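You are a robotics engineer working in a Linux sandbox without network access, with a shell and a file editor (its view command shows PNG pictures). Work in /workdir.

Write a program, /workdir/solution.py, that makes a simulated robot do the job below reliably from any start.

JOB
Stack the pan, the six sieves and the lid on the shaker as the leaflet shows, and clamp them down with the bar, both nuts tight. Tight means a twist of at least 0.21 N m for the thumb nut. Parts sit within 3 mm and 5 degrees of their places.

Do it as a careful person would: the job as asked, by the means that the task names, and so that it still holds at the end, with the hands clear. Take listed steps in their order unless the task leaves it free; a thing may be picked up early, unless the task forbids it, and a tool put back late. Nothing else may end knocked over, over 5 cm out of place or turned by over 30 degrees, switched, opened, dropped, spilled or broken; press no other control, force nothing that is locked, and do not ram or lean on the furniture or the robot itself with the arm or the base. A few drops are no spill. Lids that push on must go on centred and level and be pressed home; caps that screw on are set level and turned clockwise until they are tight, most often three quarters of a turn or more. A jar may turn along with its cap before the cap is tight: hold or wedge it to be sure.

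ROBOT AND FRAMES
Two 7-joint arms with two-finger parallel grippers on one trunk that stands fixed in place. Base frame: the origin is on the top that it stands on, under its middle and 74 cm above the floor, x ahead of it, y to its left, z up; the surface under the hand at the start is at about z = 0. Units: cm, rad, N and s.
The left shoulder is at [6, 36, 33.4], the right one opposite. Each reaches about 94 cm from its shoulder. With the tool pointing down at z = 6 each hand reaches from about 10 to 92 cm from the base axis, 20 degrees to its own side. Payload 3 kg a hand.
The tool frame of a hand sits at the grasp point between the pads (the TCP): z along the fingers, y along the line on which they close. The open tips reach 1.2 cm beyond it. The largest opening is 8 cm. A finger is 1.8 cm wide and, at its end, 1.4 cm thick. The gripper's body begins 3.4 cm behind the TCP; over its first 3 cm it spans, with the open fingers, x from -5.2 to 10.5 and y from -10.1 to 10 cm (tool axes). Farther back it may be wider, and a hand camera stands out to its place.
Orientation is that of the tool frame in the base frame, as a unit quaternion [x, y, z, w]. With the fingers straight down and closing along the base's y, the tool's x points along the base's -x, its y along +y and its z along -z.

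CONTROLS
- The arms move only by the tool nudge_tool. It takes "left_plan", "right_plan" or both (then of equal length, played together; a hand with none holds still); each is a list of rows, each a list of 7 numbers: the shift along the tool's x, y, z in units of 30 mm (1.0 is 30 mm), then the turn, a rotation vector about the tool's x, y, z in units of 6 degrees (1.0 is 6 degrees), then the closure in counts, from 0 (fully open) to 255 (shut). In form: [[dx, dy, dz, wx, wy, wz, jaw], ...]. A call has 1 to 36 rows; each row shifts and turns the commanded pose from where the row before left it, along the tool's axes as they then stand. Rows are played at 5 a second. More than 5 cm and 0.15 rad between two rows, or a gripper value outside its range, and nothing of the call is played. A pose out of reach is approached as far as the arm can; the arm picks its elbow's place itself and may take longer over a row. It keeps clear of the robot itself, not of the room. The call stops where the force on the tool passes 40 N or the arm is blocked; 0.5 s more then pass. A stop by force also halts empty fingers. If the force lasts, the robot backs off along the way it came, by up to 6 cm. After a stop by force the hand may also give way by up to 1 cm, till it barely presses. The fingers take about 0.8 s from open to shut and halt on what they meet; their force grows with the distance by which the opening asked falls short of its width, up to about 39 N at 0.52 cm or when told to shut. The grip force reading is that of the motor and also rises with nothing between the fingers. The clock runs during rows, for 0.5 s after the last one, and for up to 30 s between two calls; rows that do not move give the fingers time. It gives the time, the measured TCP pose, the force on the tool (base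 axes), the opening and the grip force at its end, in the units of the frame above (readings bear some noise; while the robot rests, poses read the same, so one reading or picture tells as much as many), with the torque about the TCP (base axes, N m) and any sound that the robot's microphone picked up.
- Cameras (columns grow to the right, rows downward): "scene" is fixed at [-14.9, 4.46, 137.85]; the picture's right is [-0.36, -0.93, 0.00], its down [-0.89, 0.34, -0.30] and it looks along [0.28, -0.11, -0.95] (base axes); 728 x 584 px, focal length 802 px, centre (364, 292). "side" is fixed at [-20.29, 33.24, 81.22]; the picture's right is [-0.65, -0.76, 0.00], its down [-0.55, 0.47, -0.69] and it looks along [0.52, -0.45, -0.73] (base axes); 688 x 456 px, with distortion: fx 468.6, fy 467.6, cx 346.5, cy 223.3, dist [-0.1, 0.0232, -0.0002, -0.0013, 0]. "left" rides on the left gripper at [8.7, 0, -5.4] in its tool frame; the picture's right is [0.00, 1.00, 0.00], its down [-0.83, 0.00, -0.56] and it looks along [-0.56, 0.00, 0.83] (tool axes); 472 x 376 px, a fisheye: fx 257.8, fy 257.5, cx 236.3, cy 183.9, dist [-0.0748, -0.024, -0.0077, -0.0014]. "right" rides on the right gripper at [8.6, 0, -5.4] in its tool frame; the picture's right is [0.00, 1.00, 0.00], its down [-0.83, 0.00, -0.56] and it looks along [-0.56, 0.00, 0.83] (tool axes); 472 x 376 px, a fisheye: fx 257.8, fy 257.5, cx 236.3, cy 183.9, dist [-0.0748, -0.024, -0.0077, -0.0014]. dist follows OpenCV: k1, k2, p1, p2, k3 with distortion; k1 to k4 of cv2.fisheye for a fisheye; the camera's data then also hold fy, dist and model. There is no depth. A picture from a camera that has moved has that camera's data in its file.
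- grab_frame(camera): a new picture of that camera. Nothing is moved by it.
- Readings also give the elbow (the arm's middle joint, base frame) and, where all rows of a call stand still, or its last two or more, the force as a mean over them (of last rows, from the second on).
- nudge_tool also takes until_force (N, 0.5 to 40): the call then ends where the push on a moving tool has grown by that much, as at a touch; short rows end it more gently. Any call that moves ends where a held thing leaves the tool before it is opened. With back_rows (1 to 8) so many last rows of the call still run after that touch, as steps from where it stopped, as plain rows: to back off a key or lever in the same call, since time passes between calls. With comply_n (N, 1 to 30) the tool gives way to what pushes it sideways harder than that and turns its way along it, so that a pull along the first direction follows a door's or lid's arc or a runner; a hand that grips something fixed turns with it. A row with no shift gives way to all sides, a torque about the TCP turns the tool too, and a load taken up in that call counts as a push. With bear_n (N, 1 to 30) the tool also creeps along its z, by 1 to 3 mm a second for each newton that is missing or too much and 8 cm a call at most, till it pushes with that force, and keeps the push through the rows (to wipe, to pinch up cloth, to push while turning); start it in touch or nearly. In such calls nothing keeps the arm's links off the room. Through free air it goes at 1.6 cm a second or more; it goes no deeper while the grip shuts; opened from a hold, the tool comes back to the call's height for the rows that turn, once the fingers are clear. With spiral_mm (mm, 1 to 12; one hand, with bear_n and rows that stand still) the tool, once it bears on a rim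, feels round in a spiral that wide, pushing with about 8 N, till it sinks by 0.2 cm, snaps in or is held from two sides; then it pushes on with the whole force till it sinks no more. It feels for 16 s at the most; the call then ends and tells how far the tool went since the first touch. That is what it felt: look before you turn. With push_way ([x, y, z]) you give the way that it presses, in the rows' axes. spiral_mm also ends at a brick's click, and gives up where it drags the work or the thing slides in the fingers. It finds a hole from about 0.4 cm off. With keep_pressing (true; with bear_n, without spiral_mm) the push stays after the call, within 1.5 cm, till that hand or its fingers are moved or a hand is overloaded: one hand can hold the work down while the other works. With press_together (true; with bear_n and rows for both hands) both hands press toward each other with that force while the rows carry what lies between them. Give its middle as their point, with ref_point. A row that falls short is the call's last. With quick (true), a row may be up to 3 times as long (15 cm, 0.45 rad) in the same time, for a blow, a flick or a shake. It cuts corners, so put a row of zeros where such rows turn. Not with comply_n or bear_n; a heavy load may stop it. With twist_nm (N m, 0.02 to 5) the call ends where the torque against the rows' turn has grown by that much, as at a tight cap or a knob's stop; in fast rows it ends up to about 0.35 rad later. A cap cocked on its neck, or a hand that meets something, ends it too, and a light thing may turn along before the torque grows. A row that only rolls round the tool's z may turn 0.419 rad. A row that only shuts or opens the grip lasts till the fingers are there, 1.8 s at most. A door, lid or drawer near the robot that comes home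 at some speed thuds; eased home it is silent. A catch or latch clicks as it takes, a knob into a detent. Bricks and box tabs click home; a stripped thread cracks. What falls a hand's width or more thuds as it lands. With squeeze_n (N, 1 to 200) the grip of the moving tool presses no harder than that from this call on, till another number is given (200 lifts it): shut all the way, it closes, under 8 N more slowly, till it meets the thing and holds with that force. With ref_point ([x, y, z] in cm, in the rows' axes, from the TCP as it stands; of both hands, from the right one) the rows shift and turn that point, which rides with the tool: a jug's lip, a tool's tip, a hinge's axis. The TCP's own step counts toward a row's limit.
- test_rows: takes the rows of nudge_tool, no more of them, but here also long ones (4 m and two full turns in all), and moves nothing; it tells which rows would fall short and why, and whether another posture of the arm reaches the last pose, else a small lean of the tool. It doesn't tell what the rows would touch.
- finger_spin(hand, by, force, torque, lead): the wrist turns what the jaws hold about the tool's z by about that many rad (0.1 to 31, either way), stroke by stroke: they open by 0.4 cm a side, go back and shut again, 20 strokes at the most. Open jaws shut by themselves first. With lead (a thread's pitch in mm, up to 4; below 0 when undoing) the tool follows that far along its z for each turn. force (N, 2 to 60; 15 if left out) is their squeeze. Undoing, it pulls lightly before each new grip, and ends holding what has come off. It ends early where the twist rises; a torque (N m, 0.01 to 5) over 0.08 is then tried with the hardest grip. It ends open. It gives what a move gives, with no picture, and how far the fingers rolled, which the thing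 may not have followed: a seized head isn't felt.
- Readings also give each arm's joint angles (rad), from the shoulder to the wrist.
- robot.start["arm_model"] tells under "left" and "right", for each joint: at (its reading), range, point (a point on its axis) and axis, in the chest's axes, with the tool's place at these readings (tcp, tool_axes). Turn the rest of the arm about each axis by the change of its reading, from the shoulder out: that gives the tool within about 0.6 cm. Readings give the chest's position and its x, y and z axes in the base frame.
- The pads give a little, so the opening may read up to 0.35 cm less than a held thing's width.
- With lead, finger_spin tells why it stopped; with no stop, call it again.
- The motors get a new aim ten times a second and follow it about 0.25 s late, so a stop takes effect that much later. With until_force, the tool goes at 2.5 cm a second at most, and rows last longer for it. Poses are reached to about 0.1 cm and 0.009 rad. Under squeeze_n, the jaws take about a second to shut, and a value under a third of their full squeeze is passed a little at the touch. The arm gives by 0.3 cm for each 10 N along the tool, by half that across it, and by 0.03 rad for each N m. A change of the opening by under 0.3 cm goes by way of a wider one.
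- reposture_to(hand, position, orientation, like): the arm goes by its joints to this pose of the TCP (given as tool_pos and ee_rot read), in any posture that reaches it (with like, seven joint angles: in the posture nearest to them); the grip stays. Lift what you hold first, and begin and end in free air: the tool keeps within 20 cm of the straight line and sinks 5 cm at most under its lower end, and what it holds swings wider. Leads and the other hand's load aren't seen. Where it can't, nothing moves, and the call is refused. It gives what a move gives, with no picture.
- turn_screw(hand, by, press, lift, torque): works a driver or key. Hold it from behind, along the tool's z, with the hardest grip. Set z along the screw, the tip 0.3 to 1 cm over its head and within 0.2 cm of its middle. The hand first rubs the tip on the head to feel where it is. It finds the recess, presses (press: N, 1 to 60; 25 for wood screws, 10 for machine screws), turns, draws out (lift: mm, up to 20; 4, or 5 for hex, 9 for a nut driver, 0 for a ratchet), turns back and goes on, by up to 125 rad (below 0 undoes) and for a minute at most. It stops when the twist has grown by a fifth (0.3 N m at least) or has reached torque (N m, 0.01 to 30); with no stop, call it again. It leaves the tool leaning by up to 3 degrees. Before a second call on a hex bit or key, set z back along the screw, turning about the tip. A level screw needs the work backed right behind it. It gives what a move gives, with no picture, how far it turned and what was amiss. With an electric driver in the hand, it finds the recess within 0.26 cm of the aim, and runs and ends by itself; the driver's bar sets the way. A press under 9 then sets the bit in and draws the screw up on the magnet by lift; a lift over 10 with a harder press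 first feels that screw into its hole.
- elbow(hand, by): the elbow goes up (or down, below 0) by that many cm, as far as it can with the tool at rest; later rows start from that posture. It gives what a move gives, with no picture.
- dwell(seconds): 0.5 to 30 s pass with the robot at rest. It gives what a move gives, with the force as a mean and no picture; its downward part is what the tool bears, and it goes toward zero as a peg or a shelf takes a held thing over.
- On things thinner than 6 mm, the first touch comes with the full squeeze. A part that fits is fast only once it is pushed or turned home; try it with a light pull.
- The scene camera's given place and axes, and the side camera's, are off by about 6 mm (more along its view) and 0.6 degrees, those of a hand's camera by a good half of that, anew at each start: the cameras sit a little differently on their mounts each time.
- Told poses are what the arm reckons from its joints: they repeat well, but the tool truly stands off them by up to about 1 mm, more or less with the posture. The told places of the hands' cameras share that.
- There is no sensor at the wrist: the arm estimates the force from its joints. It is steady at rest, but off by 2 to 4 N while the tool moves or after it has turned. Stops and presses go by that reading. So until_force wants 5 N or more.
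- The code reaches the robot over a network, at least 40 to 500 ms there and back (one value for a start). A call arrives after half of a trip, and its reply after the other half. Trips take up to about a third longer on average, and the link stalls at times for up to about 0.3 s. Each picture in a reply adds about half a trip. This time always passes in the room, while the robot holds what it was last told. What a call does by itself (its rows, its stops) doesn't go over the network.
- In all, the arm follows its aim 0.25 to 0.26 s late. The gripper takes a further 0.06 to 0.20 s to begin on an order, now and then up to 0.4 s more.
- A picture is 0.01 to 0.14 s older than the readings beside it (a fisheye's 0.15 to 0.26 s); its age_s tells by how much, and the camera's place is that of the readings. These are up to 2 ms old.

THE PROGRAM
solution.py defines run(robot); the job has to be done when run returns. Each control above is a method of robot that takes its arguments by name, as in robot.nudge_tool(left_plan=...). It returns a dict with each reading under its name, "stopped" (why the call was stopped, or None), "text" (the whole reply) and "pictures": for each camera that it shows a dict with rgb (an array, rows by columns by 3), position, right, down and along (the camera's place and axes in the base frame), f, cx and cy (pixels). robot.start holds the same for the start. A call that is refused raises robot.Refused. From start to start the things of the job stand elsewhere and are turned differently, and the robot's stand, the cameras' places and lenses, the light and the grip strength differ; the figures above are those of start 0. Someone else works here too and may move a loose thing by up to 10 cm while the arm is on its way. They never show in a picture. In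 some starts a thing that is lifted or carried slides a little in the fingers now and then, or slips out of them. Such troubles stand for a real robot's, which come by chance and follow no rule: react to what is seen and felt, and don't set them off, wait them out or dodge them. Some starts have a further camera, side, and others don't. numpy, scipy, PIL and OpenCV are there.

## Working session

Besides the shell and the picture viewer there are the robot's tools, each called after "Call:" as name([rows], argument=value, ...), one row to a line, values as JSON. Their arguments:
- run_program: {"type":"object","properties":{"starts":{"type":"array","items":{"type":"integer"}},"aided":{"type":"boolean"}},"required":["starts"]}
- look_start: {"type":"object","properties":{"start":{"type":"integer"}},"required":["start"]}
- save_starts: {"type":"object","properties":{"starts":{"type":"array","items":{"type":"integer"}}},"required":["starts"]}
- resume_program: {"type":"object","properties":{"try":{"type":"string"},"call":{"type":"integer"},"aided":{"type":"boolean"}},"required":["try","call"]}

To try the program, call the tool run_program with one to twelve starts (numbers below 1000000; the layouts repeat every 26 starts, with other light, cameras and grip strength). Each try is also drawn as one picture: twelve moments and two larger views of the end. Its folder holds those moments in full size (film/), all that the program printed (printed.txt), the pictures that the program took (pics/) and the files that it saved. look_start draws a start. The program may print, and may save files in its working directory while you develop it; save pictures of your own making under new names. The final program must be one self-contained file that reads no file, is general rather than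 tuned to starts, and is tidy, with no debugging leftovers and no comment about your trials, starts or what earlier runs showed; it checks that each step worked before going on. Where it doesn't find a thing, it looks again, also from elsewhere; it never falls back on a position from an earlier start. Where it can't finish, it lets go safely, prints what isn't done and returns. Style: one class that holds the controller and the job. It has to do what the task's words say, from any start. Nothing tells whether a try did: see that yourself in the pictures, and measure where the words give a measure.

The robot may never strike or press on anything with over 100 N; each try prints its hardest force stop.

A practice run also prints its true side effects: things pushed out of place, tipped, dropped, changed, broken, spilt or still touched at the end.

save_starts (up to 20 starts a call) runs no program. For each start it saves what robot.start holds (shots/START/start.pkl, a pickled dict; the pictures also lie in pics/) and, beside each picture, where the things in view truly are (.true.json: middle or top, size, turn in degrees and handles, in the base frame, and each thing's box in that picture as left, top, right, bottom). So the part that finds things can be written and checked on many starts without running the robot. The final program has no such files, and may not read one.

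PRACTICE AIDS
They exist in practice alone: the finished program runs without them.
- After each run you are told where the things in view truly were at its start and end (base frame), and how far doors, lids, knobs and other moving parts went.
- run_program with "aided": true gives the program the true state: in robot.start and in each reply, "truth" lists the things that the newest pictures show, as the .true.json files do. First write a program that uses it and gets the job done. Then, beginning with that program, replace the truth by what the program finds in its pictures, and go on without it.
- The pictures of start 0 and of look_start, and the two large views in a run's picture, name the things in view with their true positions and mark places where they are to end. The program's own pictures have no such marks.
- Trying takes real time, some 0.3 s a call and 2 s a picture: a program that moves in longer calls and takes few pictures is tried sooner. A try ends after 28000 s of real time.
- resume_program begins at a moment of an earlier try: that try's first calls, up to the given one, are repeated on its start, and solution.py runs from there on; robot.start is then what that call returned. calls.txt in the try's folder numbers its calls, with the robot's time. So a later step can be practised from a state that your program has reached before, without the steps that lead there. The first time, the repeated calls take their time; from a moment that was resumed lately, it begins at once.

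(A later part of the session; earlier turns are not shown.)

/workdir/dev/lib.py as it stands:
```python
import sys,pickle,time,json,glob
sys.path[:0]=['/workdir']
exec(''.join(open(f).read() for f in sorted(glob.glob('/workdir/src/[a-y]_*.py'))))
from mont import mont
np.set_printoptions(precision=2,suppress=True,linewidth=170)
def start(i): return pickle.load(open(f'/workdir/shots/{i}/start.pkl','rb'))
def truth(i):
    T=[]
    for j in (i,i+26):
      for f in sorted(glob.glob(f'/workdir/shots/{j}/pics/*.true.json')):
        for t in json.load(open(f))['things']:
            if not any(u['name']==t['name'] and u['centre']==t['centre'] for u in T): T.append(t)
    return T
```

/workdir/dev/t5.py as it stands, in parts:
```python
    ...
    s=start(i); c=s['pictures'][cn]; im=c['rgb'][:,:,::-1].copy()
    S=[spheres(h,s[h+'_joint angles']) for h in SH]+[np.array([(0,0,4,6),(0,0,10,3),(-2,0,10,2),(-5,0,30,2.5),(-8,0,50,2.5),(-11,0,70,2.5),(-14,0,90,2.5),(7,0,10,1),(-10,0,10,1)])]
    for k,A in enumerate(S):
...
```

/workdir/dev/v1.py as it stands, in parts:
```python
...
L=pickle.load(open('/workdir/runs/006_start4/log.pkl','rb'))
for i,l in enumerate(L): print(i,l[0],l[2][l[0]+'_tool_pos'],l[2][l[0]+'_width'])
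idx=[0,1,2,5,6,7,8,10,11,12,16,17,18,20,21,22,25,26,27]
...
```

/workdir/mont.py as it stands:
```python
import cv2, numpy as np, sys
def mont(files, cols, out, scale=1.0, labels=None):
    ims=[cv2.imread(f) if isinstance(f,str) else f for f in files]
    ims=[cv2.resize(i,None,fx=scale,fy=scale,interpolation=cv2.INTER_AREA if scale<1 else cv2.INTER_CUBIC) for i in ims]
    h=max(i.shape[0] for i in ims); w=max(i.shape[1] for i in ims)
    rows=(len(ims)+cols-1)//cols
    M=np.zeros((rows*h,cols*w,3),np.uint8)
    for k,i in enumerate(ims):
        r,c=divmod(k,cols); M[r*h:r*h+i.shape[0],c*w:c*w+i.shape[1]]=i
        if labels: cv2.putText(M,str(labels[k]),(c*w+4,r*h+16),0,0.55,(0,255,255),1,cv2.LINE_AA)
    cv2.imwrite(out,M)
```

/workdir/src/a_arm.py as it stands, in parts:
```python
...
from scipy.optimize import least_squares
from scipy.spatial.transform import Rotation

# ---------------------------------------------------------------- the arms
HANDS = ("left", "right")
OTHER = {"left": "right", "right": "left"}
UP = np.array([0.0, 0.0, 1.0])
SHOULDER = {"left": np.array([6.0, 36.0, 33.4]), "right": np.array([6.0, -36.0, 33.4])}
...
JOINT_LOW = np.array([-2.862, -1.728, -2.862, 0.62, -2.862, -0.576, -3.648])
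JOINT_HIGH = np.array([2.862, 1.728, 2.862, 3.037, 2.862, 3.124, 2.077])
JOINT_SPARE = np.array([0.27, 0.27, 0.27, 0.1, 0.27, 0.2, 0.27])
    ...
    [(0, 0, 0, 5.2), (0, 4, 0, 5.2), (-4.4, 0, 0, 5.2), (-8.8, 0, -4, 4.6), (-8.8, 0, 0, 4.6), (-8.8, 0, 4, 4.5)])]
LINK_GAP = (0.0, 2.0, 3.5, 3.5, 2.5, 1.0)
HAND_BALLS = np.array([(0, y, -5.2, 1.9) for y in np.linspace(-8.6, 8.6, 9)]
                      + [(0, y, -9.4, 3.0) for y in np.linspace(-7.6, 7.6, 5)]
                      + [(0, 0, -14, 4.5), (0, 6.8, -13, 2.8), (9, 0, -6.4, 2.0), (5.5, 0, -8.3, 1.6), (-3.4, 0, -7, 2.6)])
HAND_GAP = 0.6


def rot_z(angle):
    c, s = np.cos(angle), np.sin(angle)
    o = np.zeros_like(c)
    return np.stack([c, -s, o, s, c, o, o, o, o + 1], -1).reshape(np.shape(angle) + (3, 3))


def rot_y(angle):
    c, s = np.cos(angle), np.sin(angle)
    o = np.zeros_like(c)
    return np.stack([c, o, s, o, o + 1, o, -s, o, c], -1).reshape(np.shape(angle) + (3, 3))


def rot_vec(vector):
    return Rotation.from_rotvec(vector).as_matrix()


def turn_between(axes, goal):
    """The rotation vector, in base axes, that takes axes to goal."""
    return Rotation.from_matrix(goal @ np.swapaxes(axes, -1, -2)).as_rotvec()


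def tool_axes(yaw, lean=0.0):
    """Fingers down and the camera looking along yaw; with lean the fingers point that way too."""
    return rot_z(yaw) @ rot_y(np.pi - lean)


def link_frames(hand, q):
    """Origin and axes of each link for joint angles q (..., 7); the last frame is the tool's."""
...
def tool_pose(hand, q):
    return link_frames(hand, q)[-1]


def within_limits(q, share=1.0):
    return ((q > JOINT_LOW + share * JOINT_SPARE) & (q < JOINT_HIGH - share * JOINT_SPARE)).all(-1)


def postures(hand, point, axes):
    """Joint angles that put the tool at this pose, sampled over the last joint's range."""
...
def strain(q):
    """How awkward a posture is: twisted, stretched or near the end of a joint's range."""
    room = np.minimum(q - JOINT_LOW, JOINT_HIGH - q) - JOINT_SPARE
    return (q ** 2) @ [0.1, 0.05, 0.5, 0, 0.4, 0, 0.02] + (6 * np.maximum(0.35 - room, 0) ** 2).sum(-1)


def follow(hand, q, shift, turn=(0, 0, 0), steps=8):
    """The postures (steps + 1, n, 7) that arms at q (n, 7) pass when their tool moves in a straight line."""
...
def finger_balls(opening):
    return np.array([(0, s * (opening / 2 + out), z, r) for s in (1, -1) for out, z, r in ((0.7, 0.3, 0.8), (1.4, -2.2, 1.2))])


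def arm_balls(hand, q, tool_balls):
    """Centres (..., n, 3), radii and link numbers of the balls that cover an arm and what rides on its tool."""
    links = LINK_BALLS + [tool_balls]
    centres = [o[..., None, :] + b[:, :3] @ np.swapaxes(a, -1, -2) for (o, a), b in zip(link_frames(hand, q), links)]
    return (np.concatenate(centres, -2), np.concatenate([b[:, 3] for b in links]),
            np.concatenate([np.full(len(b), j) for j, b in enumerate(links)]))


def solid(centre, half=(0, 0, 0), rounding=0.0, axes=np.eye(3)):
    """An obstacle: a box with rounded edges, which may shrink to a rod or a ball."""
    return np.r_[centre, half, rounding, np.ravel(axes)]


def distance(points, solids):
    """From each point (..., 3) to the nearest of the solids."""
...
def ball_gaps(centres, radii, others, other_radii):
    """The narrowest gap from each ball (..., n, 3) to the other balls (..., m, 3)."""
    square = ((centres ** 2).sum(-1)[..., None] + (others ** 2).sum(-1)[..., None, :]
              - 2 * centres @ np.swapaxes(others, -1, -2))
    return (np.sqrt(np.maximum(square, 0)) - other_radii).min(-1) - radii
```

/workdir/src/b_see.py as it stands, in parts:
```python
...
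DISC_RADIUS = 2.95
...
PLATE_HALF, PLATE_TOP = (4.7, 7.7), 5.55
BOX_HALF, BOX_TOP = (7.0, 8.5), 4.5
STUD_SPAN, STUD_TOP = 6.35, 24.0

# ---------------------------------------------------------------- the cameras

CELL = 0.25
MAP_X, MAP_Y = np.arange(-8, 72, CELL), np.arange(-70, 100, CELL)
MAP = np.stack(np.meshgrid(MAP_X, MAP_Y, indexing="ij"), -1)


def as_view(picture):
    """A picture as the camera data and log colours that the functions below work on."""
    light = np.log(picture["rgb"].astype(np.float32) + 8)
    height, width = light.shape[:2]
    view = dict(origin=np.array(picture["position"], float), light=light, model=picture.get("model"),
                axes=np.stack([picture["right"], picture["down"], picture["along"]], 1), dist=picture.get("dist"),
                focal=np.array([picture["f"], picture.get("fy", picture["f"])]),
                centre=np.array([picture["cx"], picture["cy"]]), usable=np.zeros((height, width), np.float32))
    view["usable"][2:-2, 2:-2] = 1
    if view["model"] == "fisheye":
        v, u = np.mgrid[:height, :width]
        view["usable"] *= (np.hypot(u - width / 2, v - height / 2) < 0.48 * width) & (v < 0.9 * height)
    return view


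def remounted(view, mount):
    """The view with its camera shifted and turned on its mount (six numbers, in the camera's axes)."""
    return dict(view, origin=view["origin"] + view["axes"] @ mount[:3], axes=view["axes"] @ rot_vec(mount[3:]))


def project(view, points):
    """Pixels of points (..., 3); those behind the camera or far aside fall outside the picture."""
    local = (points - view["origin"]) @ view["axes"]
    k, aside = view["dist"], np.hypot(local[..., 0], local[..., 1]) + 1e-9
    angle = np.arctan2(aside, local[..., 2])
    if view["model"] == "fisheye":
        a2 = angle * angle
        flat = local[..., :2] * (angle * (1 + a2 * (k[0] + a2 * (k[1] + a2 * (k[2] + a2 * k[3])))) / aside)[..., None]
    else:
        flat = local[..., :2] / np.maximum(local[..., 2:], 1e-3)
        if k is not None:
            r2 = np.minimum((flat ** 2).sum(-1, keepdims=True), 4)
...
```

```bash
cd /workdir; cat > src/m_ctl.py <<'E'

class SieveStacker:
    """Drives the two arms and does the job."""

    def __init__(self, robot):
        self.robot = robot
        self.state = robot.start
        self.aim = {hand: self.pose(hand) for hand in HANDS}
        self.opening = {hand: 8.0 for hand in HANDS}
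        self.held = {hand: None for hand in HANDS}
        self.things = []
        self.fixtures = []
        self.shaker = None

    # ------------------------------------------------------------ readings

    def joints(self, hand):
        return np.array(self.state[hand + "_joint angles"], float)

    def pose(self, hand):
        return (np.array(self.state[hand + "_tool_pos"], float),
                Rotation.from_quat(self.state[hand + "_ee_rot"]).as_matrix())

    def width(self, hand):
        return self.state[hand + "_width"]

    # ------------------------------------------------------------ free room

    def obstacles(self, ignore=None):
        """Everything in the room that the arms keep off, as solids."""
        return self.fixtures + [s for thing in self.things if thing is not ignore for s in thing_solids(thing)]

    def tool_balls(self, hand, opening=None, load=None):
        """The hand, its fingers and what they hold."""
        load = load or self.held[hand]
        if opening is None:
            opening = SHAPES[load["shape"]]["width"] if load else self.opening[hand]
        return np.concatenate([HAND_BALLS, finger_balls(opening)] + ([load_balls(load)] if load else []))

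    def clearance(self, hand, q, solids, tool_balls, with_tool=True):
        """The room to spare in each of the postures q (..., 7); below zero the arm comes too near something."""
        centres, radii, link = arm_balls(hand, q, tool_balls)
        gaps = np.r_[np.take(LINK_GAP, link[link < 6]), np.full(len(HAND_BALLS), HAND_GAP),
                     np.full(len(tool_balls) - len(HAND_BALLS), FINGER_GAP)]
        room = distance(centres, solids)
        over_bench = np.arange(len(link)) < len(link) - len(tool_balls) + len(HAND_BALLS)
        room = np.where(over_bench, np.minimum(room, centres[..., 2]), room) - radii - gaps
        room = room[..., (link > 0) & (with_tool | (link < 6))].min(-1)
        foot, other_foot = (FOOT_BALLS + np.r_[SHOULDER[h][:2], 0, 0] for h in (hand, OTHER[hand]))
        others, other_radii, _ = arm_balls(OTHER[hand], self.joints(OTHER[hand]), self.tool_balls(OTHER[hand]))
        far, near = link >= 5, link < 2
        return np.minimum.reduce([
            room,
            ball_gaps(centres, radii, np.r_[others, other_foot[:, :3]], np.r_[other_radii, other_foot[:, 3]]).min(-1) - 3,
            ball_gaps(centres[..., far, :], radii[far], centres[..., near, :], radii[near]).min(-1) - SELF_GAP,
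            ball_gaps(centres[..., link >= 3, :], radii[link >= 3], foot[:, :3], foot[:, 3]).min(-1) - SELF_GAP])

    def approaches(self, hand, poses, solids, tool_balls, rises=(0.0,), with_tool=True):
        """Ways to come straight down to one of the poses (point, axes, cost), the better ones first.

        Each is a dict with the pose, its cost and the posture from which the descent begins.
        """
        q, index, cost = [np.zeros((0, 7))], [], []
        for i, (point, axes, extra) in enumerate(poses):
            balls = point + tool_balls[:, :3] @ axes.T
            room = (distance(balls, solids) - tool_balls[:, 3]).min() if with_tool else 3.0
            if room > FINGER_GAP:
                found = postures(hand, point, axes)
                found = found[np.argsort(strain(found))[:60:2]]
                q.append(found)
                index += [i] * len(found)
                cost += list(strain(found) + extra + 1 / (0.5 + room))
        q, order = np.concatenate(q), np.argsort(cost)
        for first in range(0, min(len(order), 640), 40):
            batch = order[first:first + 40]
            batch = batch[self.clearance(hand, q[batch], solids, tool_balls, with_tool) > 0]
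            ways = []
            for lower, rise in enumerate(rises):
                if not len(batch):
                    break
                path = follow(hand, q[batch], rise * UP, steps=int(rise / 4) + 1)
                room = self.clearance(hand, path, solids, tool_balls, with_tool)
                good = (room.min(0) > 0) & within_limits(path).all(0) & within_limits(path[-1], at_rest=True)
                for k in np.flatnonzero(good):
                    point, axes, _ = poses[index[batch[k]]]
                    total = (cost[batch[k]] + strain(path[-1, k]) / 2 + 0.3 * lower + 0.5 / (0.5 + room[:, k].min())
                             + 0.05 * abs(path[-1, k] - self.joints(hand)).sum())
                    ways.append(dict(hand=hand, point=point, axes=axes, rise=rise, top=path[-1, k], cost=total))
                batch = batch[~good]
            yield from sorted(ways, key=lambda way: way["cost"])

    def route(self, hand, goal):
        """Postures that lead the arm to the goal along free straight lines in its joints, or None."""
        start, solids, tool_balls = self.joints(hand), self.obstacles(), self.tool_balls(hand)
        ends = np.array([start, goal])
        spare = min(ROUTE_GAP, self.clearance(hand, ends, solids, tool_balls).min() - 0.2)
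        vias = [[swing, lean, 0, bend, 0, np.pi - lean - bend + tip, ends[:, 6].mean()]
                for swing in np.linspace(-1.5, 1.5, 7) for lean, bend, tip in ((-0.2, 1.9, 0), (0.3, 1.3, 0), (-0.8, 2.1, 0.3))]
        vias = np.r_[follow(hand, ends, 12 * UP, steps=3)[-1], vias]
        nodes = np.r_[ends, vias[within_limits(vias, at_rest=True) & (self.clearance(hand, vias, solids, tool_balls) > spare)]]
        lengths = np.linalg.norm((nodes[:, None] - nodes) * [1, 1, 1, 1, 0.5, 0.5, 0.1], axis=2) + 0.5
        free = set()
        for _ in range(60):
            reach, before = dijkstra(lengths, indices=1, return_predecessors=True)
            if np.isinf(reach[0]):
                return None
            chain = [0]
            while chain[-1] != 1:
                chain.append(before[chain[-1]])
            for a, b in zip(chain, chain[1:]):
                if (a, b) not in free:
                    path = np.linspace(nodes[a], nodes[b], int(abs(nodes[a] - nodes[b]).max() / 0.06) + 2)
                    upright = not self.held[hand] or (tool_pose(hand, path)[1][:, 2, 2] < -0.3).all()
                    if not upright or self.clearance(hand, path, solids, tool_balls).min() < spare:
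                        lengths[a, b] = lengths[b, a] = 0
                        break
                    free.add((a, b))
            else:
                return nodes[chain[1:]]
        return None

    # ------------------------------------------------------------ moves

    def nudge(self, hand, rows, **options):
        jaw = 255 if self.opening[hand] == 0 else round(255 * (1 - self.opening[hand] / 8))
        plan = [[float(v) for v in row] + [jaw] for row in rows]
        self.state = self.robot.nudge_tool(**{hand + "_plan": plan}, **options)

    def slide(self, hand, point, axes=None, step=3.5, **options):
        """Moves the tool in a straight line; tells whether it got there."""
        start, start_axes = self.aim[hand]
        axes = start_axes if axes is None else axes
        shift, turn = point - start, turn_between(start_axes, axes)
        count = int(min(35, max(np.linalg.norm(shift) / step, np.linalg.norm(turn) / 0.12))) + 1
        passed = rot_vec(np.outer(np.arange(count) / count, turn)) @ start_axes
        self.nudge(hand, np.c_[shift @ passed / 3, turn @ passed / np.radians(6)] / count, **options)
        now, now_axes = self.pose(hand)
        there = (not self.state["stopped"] and np.linalg.norm(now - point) < 0.6
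                 and np.linalg.norm(turn_between(now_axes, axes)) < 0.05)
        self.aim[hand] = (np.array(point, float), axes) if there else (now, now_axes)
        return there

    def set_opening(self, hand, opening, **options):
        self.opening[hand] = opening
        self.nudge(hand, np.zeros((1, 6)), **options)

    def travel(self, hand, goal):
        """Takes the arm through free air to a posture; tells whether it got there."""
        stops = self.route(hand, goal)
        if stops is None:
            return False
        for stop in stops:
            start = self.joints(hand)
            count = int((abs(stop - start) / [1.1, 1.1, 1.1, 1.1, 1.4, 1.4, 3.0]).max()) + 1
            for q in np.linspace(start, stop, count + 1)[1:]:
                point, axes = tool_pose(hand, q)
                try:
                    self.state = self.robot.reposture_to(hand=hand, position=point.tolist(), like=q.tolist(),
                                                         orientation=Rotation.from_matrix(axes).as_quat().tolist())
                except self.robot.Refused:
                    return False
                there = not self.state["stopped"] and np.linalg.norm(self.pose(hand)[0] - point) < 0.6
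                self.aim[hand] = (point, axes) if there else self.pose(hand)
                if not there or abs(self.joints(hand) - q).max() > 0.45:
                    return False
        return True

E
python - <<'E'
import re
p='/workdir/src/a_arm.py'; s=open(p).read()
s=s.replace("from scipy.spatial.transform import Rotation\n","from scipy.sparse.csgraph import dijkstra\nfrom scipy.spatial.transform import Rotation\n")
s=s.replace("LINK_GAP = (0.0, 2.0, 3.5, 3.5, 2.5, 1.0)","LINK_GAP = (0.0, 2.0, 3.5, 3.5, 2.0, 0.7)")
s=s.replace("HAND_GAP = 0.6\n","FOOT_BALLS = np.array([(0, 0, 3, 7.8), (0, 0, 11, 6.4), (-9, 0, 3, 9.5)])\nHAND_GAP, FINGER_GAP, SELF_GAP, ROUTE_GAP = 0.6, 0.25, 1.0, 1.5\n")
s=s.replace('''def within_limits(q, share=1.0):
    return ((q > JOINT_LOW + share * JOINT_SPARE) & (q < JOINT_HIGH - share * JOINT_SPARE)).all(-1)
''','''def within_limits(q, at_rest=False):
    """Whether the joints keep off their ends; a posture that the arm is sent to must keep farther off."""
    spare = JOINT_SPARE if at_rest else JOINT_SPARE / 2
    return ((q > JOINT_LOW + spare) & (q < JOINT_HIGH - spare)).all(-1)
''')
s=s.replace("(6 * np.maximum(0.35 - room, 0) ** 2).sum(-1)","(12 * np.maximum(0.25 - room, 0) ** 2).sum(-1)")
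open(p,'w').write(s)
p='/workdir/src/b_see.py'; s=open(p).read()
s=s.replace('''STUD_SPAN, STUD_TOP = 6.35, 24.0
''','''STUD_SPAN, STUD_TOP = 6.35, 24.0
BAR_HALF = np.array([7.7, 1.6, 0.6])
HOVER = 31.0

# For each shape: its radius and height, its width where it is gripped, the height of the grip and the opening for it.
SHAPES = {
    "pan": dict(radius=2.95, height=2.7, width=5.9, grip=2.9, opening=8.0),
    "sieve": dict(radius=2.95, height=2.5, width=5.85, grip=2.1, opening=8.0),
    "lid": dict(radius=2.95, height=3.2, width=1.8, grip=2.8, opening=4.5),
    "nut": dict(radius=1.5, height=1.8, width=3.0, grip=1.6, opening=5.2),
    "bar": dict(radius=7.9, height=1.2, width=3.2, grip=1.4, opening=5.4),
    "rest": dict(radius=5.2, height=1.4),
}


def thing_solids(thing):
    """A thing's place is that of the middle of its underside."""
    shape, at, axes = SHAPES[thing["shape"]], thing["at"], thing["axes"]
    middle = at + axes[:, 2] * shape["height"] / 2
    if thing["shape"] in ("bar", "rest"):
        return [solid(middle, BAR_HALF if thing["shape"] == "bar" else (4.6, 2.5, 0.6), 0.0, axes)]
    return [solid(middle - 0.3 * UP, rounding=shape["radius"])]


def load_balls(load):
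    """Balls that cover a held thing, whose place is given in the tool's frame."""
    shape = SHAPES[load["shape"]]
    middle = load["at"] + load["axes"][:, 2] * shape["height"] / 2
    if load["shape"] == "bar":
        return np.array([np.r_[middle + x * load["axes"][:, 0], 1.8] for x in np.linspace(-6.3, 6.3, 6)])
    return np.array([np.r_[middle, shape["radius"]]])


def shaker_solids(shaker):
    """The shaker with its rods and the room that the stack takes."""
    axes = rot_z(shaker[2])
    rods = [solid(np.r_[shaker[:2], 14] + s * STUD_SPAN * axes[:, 1], (0, 0, STUD_TOP - 14.4), 0.5) for s in (1, -1)]
    return rods + [solid(np.r_[shaker[:2], 0], (*BOX_HALF, BOX_TOP), 0.0, axes),
                   solid(np.r_[shaker[:2], 0], (*PLATE_HALF, PLATE_TOP), 0.0, axes),
                   solid(np.r_[shaker[:2], 0], (1.0, 10.0, 0.8), 0.0, axes),
                   solid(np.r_[shaker[:2], 13], (0, 0, 7), DISC_RADIUS)]


def room_solids(shaker):
    """The walls behind and to the left of the bench, and the robot's camera pole."""
    return [solid((shaker[0] + 139, 0, 0), (100, 300, 300)), solid((0, shaker[1] + 158, 0), (300, 100, 300)),
            solid((0, 0, 1), rounding=6.0), solid((-1, 0, 10), (8.5, 1.5, 0.5), 1.5),
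            solid((-8, 0, 50), (0, 0, 60), 3.0, rot_y(-0.149))]


def leaflet_solid(foot, yaw):
    """The leaflet, which leans back from the middle of its foot."""
    axes = rot_z(yaw) @ rot_y(0.63)
    return solid(np.r_[foot, 0] + axes @ [10, 0, 16.4], (10, 21, 16.4), 0.3, axes)

''')
open(p,'w').write(s)
E
cat >> dev/lib.py <<'E'
SHK={0:(31,-8.5),1:(31,1.5),2:(31,-8.5),3:(31,-3.5),4:(31,-3.5),5:(31,-3.5),6:(31,-3.5),7:(31,6.5),8:(31,6.5),9:(31,-3.5),10:(31,6.5),11:(31,-3.5),12:(26,6.5),13:(31,16.5),14:(31,6.5),15:(31,46.5),16:(31,6.5),17:(31,-3.5),18:(31,16.5),19:(31,6.5),20:(31,6.5),21:(31,26.5),22:(26,31.5),23:(31,-3.5),24:(31,-8.5),25:(26,1.5)}
E
cat > dev/aid.py <<'E'

import pickle, time
np.set_printoptions(precision=2, suppress=True, linewidth=170)
def true_things(T):
    out=[]; fix=[]
    for t in T:
        n=t['name']; c=np.array(t['centre'],float)
        shape={'catch pan':'pan','sieve lid':'lid','thumb nut':'nut','clamp bar':'bar','bar rest':'rest'}.get(n,'sieve' if n.endswith(' sieve') else None)
        if shape:
            ax=rot_z(np.radians(t['yaw'])) if shape in('bar','rest') else np.eye(3)
            z=c[2]-SHAPES[shape]['height']/2
            out.append(dict(shape=shape,name=n.split()[0] if shape=='sieve' else shape,at=np.r_[c[:2],z if z>.2 else 0],axes=ax))
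        elif n=='leaflet':
            y=np.radians(t['yaw']+90); fix.append(leaflet_solid(c[:2]-10.3*np.array([np.cos(y),np.sin(y)]),y))
        elif 'tin' in n: fix.append(solid((*c[:2],0),(0,0,6),3.9))
    return out,fix
E
cat > dev/u4.py <<'E'
from lib import *
exec(open('aid.py').read())
class FR: pass
PARK={'left':np.array([0,-.9,0,1.9,0,2.0,1.57]),'right':np.array([0,-.9,0,1.9,0,2.0,1.57])}
print(tool_pose('left',PARK['left'])[0],[f[0].round() for f in link_frames('left',PARK['left'])])
for i in range(26):
    r=FR(); r.start=dict(start(i)); 
    for h in HANDS: r.start[h+'_joint angles']=PARK[h]
    J=SieveStacker(r); J.things,fix=true_things(truth(i)); J.shaker=np.r_[SHK[i],0.]
    if i==15: fix.append(leaflet_solid((51.6,46.5),0.))
    J.fixtures=fix+shaker_solids(J.shaker)+room_solids(J.shaker)
    t0=time.time(); o=[]
    st={}
    for h in HANDS:
        for lean,yaws in((0,(54,126,-54,-126)),(-45,(0,180))):
            w=next(J.approaches(h,[(np.r_[J.shaker[:2],8.4],tool_axes(np.radians(y),np.radians(lean)),0) for y in yaws],J.obstacles(),J.tool_balls(h,6.),(22.6,),False),None)
            st[h,lean]=w['cost'] if w else None
    print(i,{k[0][0]+str(k[1]):v and round(float(v),1) for k,v in st.items()})
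    for t in J.things:
        if t['shape']=='rest': continue
        S=SHAPES[t['shape']]; res=[]
        for h in HANDS:
          for lean in (0,-45):
            yaws=np.radians(np.arange(0,360,15)) if t['shape']!='bar' else np.arctan2(t['axes'][1,0],t['axes'][0,0])+np.array([0,np.pi])
            p=t['at']+S['grip']*UP
            w=next(J.approaches(h,[(p,tool_axes(y,np.radians(lean)),0) for y in yaws],J.obstacles(t),J.tool_balls(h,S['opening']),(28,16,8)),None)
            if w: res.append((w['cost']+(st[h,lean] if st[h,lean] is not None else 50)+(50 if lean and t['shape'] in('nut','bar') else 0),h[0],lean,w['rise']))
        b=min(res) if res else None
        o.append(f"{t['name']}:"+(f'{b[1]}{b[2]}/{b[3]}/{b[0]:.1f}' if b else 'NONE'))
    print('    ',' '.join(o),round(time.time()-t0,1))
E
cd dev; python u4.py
```

```text
[25.86 36.   67.94] [array([ 6., 36., 33.]), array([ 6., 36., 33.]), array([ 6., 36., 33.]), array([-14.,  36.,  60.]), array([14., 36., 87.]), array([14., 36., 87.]), array([26., 36., 68.])]
0 {'l0': None, 'l-45': 1.2, 'r0': None, 'r-45': 0.8}
     pan:r-45/28/1.3 purple:l-45/16/5.2 blue:r-45/28/2.0 green:r-45/28/1.9 yellow:l0/28/51.3 orange:r-45/28/1.9 red:r-45/28/1.8 lid:l-45/28/2.8 bar:NONE nut:NONE nut:r-45/28/52.3 6.0
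1 {'l0': None, 'l-45': 0.8, 'r0': None, 'r-45': 0.9}
     pan:r-45/28/1.9 purple:l0/28/50.8 blue:l-45/28/2.1 green:r-45/28/2.0 yellow:l-45/28/1.9 orange:l-45/28/1.4 red:r-45/28/1.7 lid:l0/28/51.0 bar:NONE nut:r0/28/55.0 nut:r0/28/50.6 5.3
2 {'l0': None, 'l-45': 1.2, 'r0': None, 'r-45': 0.8}
     pan:r-45/28/1.9 purple:r-45/28/1.8 blue:r-45/28/2.0 green:r-45/28/1.7 yellow:r-45/28/2.0 orange:r-45/28/1.9 red:l0/16/51.6 lid:r-45/28/3.1 bar:l0/28/51.2 nut:l0/28/51.2 nut:r-45/28/51.5 5.4
3 {'l0': None, 'l-45': 0.8, 'r0': None, 'r-45': 0.9}
     pan:r-45/28/1.4 purple:l-45/28/2.6 blue:l-45/28/1.8 green:r-45/28/1.6 yellow:r-45/28/3.1 orange:l-45/28/1.6 red:l-45/28/2.4 lid:r-45/28/2.2 bar:l0/28/50.7 nut:l0/28/51.4 nut:l0/28/51.5 7.9
4 {'l0': None, 'l-45': 0.8, 'r0': None, 'r-45': 0.9}
     pan:r-45/28/1.5 purple:r-45/28/2.5 blue:l0/28/50.8 green:r-45/28/2.8 yellow:l-45/28/1.6 orange:r-45/8/2.9 red:l-45/28/2.2 lid:r-45/28/1.4 bar:l0/28/50.6 nut:l0/28/51.3 nut:r0/28/51.1 7.3
5 {'l0': None, 'l-45': 0.8, 'r0': None, 'r-45': 0.9}
     pan:r-45/28/1.5 purple:r-45/28/2.2 blue:l-45/28/2.0 green:l0/28/51.1 yellow:l-45/28/1.5 orange:l-45/28/1.9 red:NONE lid:r-45/28/1.4 bar:NONE nut:l0/28/52.4 nut:r0/28/50.7 3.9
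6 {'l0': None, 'l-45': 0.8, 'r0': None, 'r-45': 0.9}
     pan:r-45/28/1.3 purple:l-45/28/2.6 blue:r-45/28/2.1 green:r-45/28/2.8 yellow:l0/28/50.8 orange:r-45/28/1.8 red:r-45/28/1.5 lid:r-45/28/1.6 bar:r0/28/51.1 nut:r0/28/51.4 nut:l0/28/51.5 5.1
7 {'l0': None, 'l-45': 0.8, 'r0': None, 'r-45': 0.9}
     pan:r-45/28/2.2 purple:l-45/28/3.1 blue:l0/28/50.8 green:r0/28/51.9 yellow:l-45/28/1.9 orange:r0/28/51.0 red:l-45/28/1.7 lid:r-45/28/1.9 bar:l0/28/51.5 nut:r0/28/50.9 nut:r0/28/50.5 5.6
8 {'l0': None, 'l-45': 0.8, 'r0': None, 'r-45': 0.9}
     pan:r-45/28/1.5 purple:l-45/8/3.0 blue:l-45/28/3.7 green:r-45/28/1.7 yellow:l-45/28/1.6 orange:l0/28/51.7 red:l-45/28/2.4 lid:r-45/28/1.6 bar:r0/28/51.5 nut:r0/28/51.9 nut:r0/28/50.7 5.3
9 {'l0': None, 'l-45': 0.8, 'r0': None, 'r-45': 0.9}
     pan:r-45/28/1.8 purple:r-45/28/2.3 blue:l-45/28/1.7 green:l-45/28/2.6 yellow:l-45/28/2.3 orange:l-45/28/1.7 red:r-45/28/1.7 lid:l0/28/51.2 bar:l0/28/50.5 nut:l0/28/51.5 nut:r0/28/51.5 7.2
10 {'l0': None, 'l-45': 0.8, 'r0': None, 'r-45': 0.9}
     pan:l-45/28/1.6 purple:l0/28/51.5 blue:r-45/16/2.8 green:l0/28/50.6 yellow:l-45/28/2.3 orange:l-45/28/1.4 red:r-45/28/1.5 lid:r-45/16/4.3 bar:l0/28/50.5 nut:l0/28/51.5 nut:r0/28/50.8 5.7
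11 {'l0': None, 'l-45': 0.8, 'r0': None, 'r-45': 0.9}
     pan:l-45/28/1.9 purple:l-45/28/1.6 blue:l-45/28/2.2 green:l0/28/51.0 yellow:l0/28/50.9 orange:r-45/28/4.6 red:l0/28/51.4 lid:l-45/28/2.3 bar:NONE nut:l0/28/51.0 nut:r-45/28/55.2 15.5
12 {'l0': None, 'l-45': 0.8, 'r0': None, 'r-45': 1.0}
     pan:l-45/28/1.9 purple:l0/28/51.2 blue:NONE green:l-45/28/2.0 yellow:l-45/28/1.5 orange:r-45/28/2.2 red:l-45/28/2.0 lid:r-45/28/2.4 bar:r0/28/52.2 nut:l0/28/50.9 nut:r0/28/50.6 10.2
13 {'l0': None, 'l-45': 0.7, 'r0': None, 'r-45': 1.0}
     pan:r-45/28/1.5 purple:NONE blue:l-45/28/1.4 green:l-45/28/2.1 yellow:l-45/28/1.6 orange:l-45/28/1.5 red:r0/28/51.5 lid:l-45/28/1.5 bar:NONE nut:r0/28/50.5 nut:l0/28/50.8 11.0
14 {'l0': None, 'l-45': 0.8, 'r0': None, 'r-45': 0.9}
     pan:r-45/28/2.1 purple:r-45/8/3.8 blue:l-45/28/1.6 green:l-45/28/3.1 yellow:r-45/16/2.5 orange:l0/28/51.1 red:l-45/28/1.7 lid:l-45/28/1.6 bar:l-45/28/51.7 nut:r0/28/50.7 nut:l-45/28/52.8 8.3
15 {'l0': None, 'l-45': 0.7, 'r0': None, 'r-45': None}
     pan:l-45/28/1.2 purple:NONE blue:l-45/28/1.5 green:l-45/28/1.8 yellow:l-45/28/1.5 orange:l-45/28/1.7 red:l-45/28/3.2 lid:l-45/28/1.5 bar:l0/28/51.0 nut:NONE nut:r0/28/51.2 6.5
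16 {'l0': None, 'l-45': 0.8, 'r0': None, 'r-45': 0.9}
     pan:r0/28/51.6 purple:l-45/28/1.9 blue:r-45/16/3.0 green:l-45/16/2.4 yellow:l0/28/50.8 orange:r-45/16/3.1 red:l-45/28/2.0 lid:r-45/28/1.5 bar:l-45/28/51.7 nut:l-45/28/52.0 nut:l0/28/50.8 9.0
17 {'l0': None, 'l-45': 0.8, 'r0': None, 'r-45': 0.9}
     pan:r-45/28/1.4 purple:r-45/28/2.0 blue:l-45/28/2.2 green:r-45/28/2.2 yellow:l-45/28/1.6 orange:r-45/28/2.3 red:l0/28/51.2 lid:l0/28/51.2 bar:r-45/28/53.6 nut:l-45/28/53.4 nut:r0/28/51.3 6.2
18 {'l0': None, 'l-45': 0.7, 'r0': None, 'r-45': 1.0}
     pan:l-45/28/1.9 purple:l-45/28/1.5 blue:r-45/16/5.5 green:l-45/28/1.7 yellow:l-45/28/1.4 orange:l-45/28/1.4 red:l-45/28/1.7 lid:l-45/28/1.5 bar:NONE nut:r0/28/50.5 nut:l0/28/50.8 7.3
19 {'l0': None, 'l-45': 0.8, 'r0': None, 'r-45': 0.9}
     pan:r-45/28/1.8 purple:l0/28/51.8 blue:r-45/28/2.8 green:r-45/28/2.0 yellow:l-45/28/1.4 orange:l-45/28/1.6 red:l-45/28/1.7 lid:r0/28/51.1 bar:l0/28/50.9 nut:NONE nut:r0/28/50.6 9.6
20 {'l0': None, 'l-45': 0.8, 'r0': None, 'r-45': 0.9}
     pan:r-45/28/1.4 purple:l-45/28/1.7 blue:l0/28/51.0 green:r0/28/51.6 yellow:l-45/28/2.1 orange:r-45/16/5.1 red:l-45/28/1.8 lid:l-45/28/1.6 bar:l0/28/51.9 nut:l0/28/50.9 nut:r0/28/50.7 7.3
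21 {'l0': None, 'l-45': 0.6, 'r0': None, 'r-45': 1.0}
     pan:l-45/28/3.7 purple:l-45/28/1.6 blue:l-45/28/1.4 green:l-45/28/1.8 yellow:l0/28/50.7 orange:l-45/28/1.7 red:l-45/28/4.5 lid:l-45/28/1.4 bar:l0/28/50.7 nut:r0/28/50.9 nut:l0/28/50.6 3.7
22 {'l0': None, 'l-45': 0.8, 'r0': None, 'r-45': 1.1}
     pan:l-45/28/1.5 purple:l-45/28/1.5 blue:l-45/28/2.2 green:l-45/28/3.5 yellow:l-45/28/1.7 orange:l-45/8/5.0 red:l-45/28/1.8 lid:l-45/28/1.5 bar:l0/28/50.5 nut:l0/28/53.1 nut:l-45/28/52.0 5.8
23 {'l0': None, 'l-45': 0.8, 'r0': None, 'r-45': 0.9}
     pan:l0/28/51.1 purple:l-45/28/3.6 blue:l0/28/51.1 green:r-45/28/1.8 yellow:l-45/28/2.1 orange:l-45/28/2.4 red:l-45/16/2.3 lid:r-45/28/1.6 bar:l0/28/51.7 nut:l0/28/51.7 nut:l0/28/51.6 7.4
24 {'l0': None, 'l-45': 1.2, 'r0': None, 'r-45': 0.8}
     pan:r-45/8/7.8 purple:r-45/28/1.7 blue:r-45/28/2.4 green:r-45/28/2.2 yellow:l0/28/51.1 orange:r0/28/51.4 red:r-45/28/2.3 lid:r-45/28/4.7 bar:r0/28/51.8 nut:l0/28/51.0 nut:l0/28/51.6 7.8
25 {'l0': None, 'l-45': 0.9, 'r0': None, 'r-45': 0.9}
     pan:l-45/28/2.2 purple:l0/28/51.4 blue:l-45/28/3.3 green:l-45/8/4.4 yellow:r-45/28/2.0 orange:NONE red:r-45/28/1.5 lid:l-45/28/1.9 bar:NONE nut:l0/28/51.7 nut:l0/28/51.5 4.4
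```

```bash
cd /workdir; cat > dev/v3.py <<'E'
from lib import *
def line(im,v,P,col):
    uv=project(v,np.array(P,float))*K
    cv2.polylines(im,[uv.round().astype(np.int32)+K//2],False,col,1,cv2.LINE_AA)
def circ(c,r,z): a=np.linspace(0,6.3,40); return np.c_[c[0]+r*np.cos(a),c[1]+r*np.sin(a),z+0*a]
K=3
def pic(v,rgb,at):
    im=cv2.resize(rgb[:,:,::-1],None,fx=K,fy=K,interpolation=cv2.INTER_CUBIC); im=(255*(im/255.)**.7).astype(np.uint8)
    line(im,v,circ((0,0),5.5,0),(0,255,255)); line(im,v,[(7.5,3,10),(7.5,-3,10),(-10,-3,10),(-10,3,10),(7.5,3,10)],(0,0,255))
    for y in(36,-36):
        line(im,v,circ((6,y),7.4,0),(0,255,255)); line(im,v,circ((6,y),5.7,14),(0,0,255))
    u=(project(v,np.array(at,float))*K).astype(int); im=cv2.copyMakeBorder(im,300,300,300,300,0)
    return im[u[1]+70:u[1]+530,u[0]+70:u[0]+530]
ims=[]
for i,c,at in((0,'side',(0,0,6)),(6,'scene',(0,0,6)),(22,'scene',(0,0,6)),(0,'side',(6,-36,6)),(22,'scene',(6,36,6)),(9,'side',(0,0,6)),(17,'side',(0,0,6))):
    p=start(i)['pictures'][c]; ims.append(pic(as_view(p),p['rgb'],at))
L=pickle.load(open('/workdir/runs/006_start4/log.pkl','rb'))
for k,at in((12,(0,0,6)),): ims.append(pic(as_view(L[k][1]),L[k][1]['rgb'],at))
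mont([i for i in ims if i.size],4,'/workdir/v/a.png',1)
E
cd dev; python v3.py
```

```text
(no output)
```

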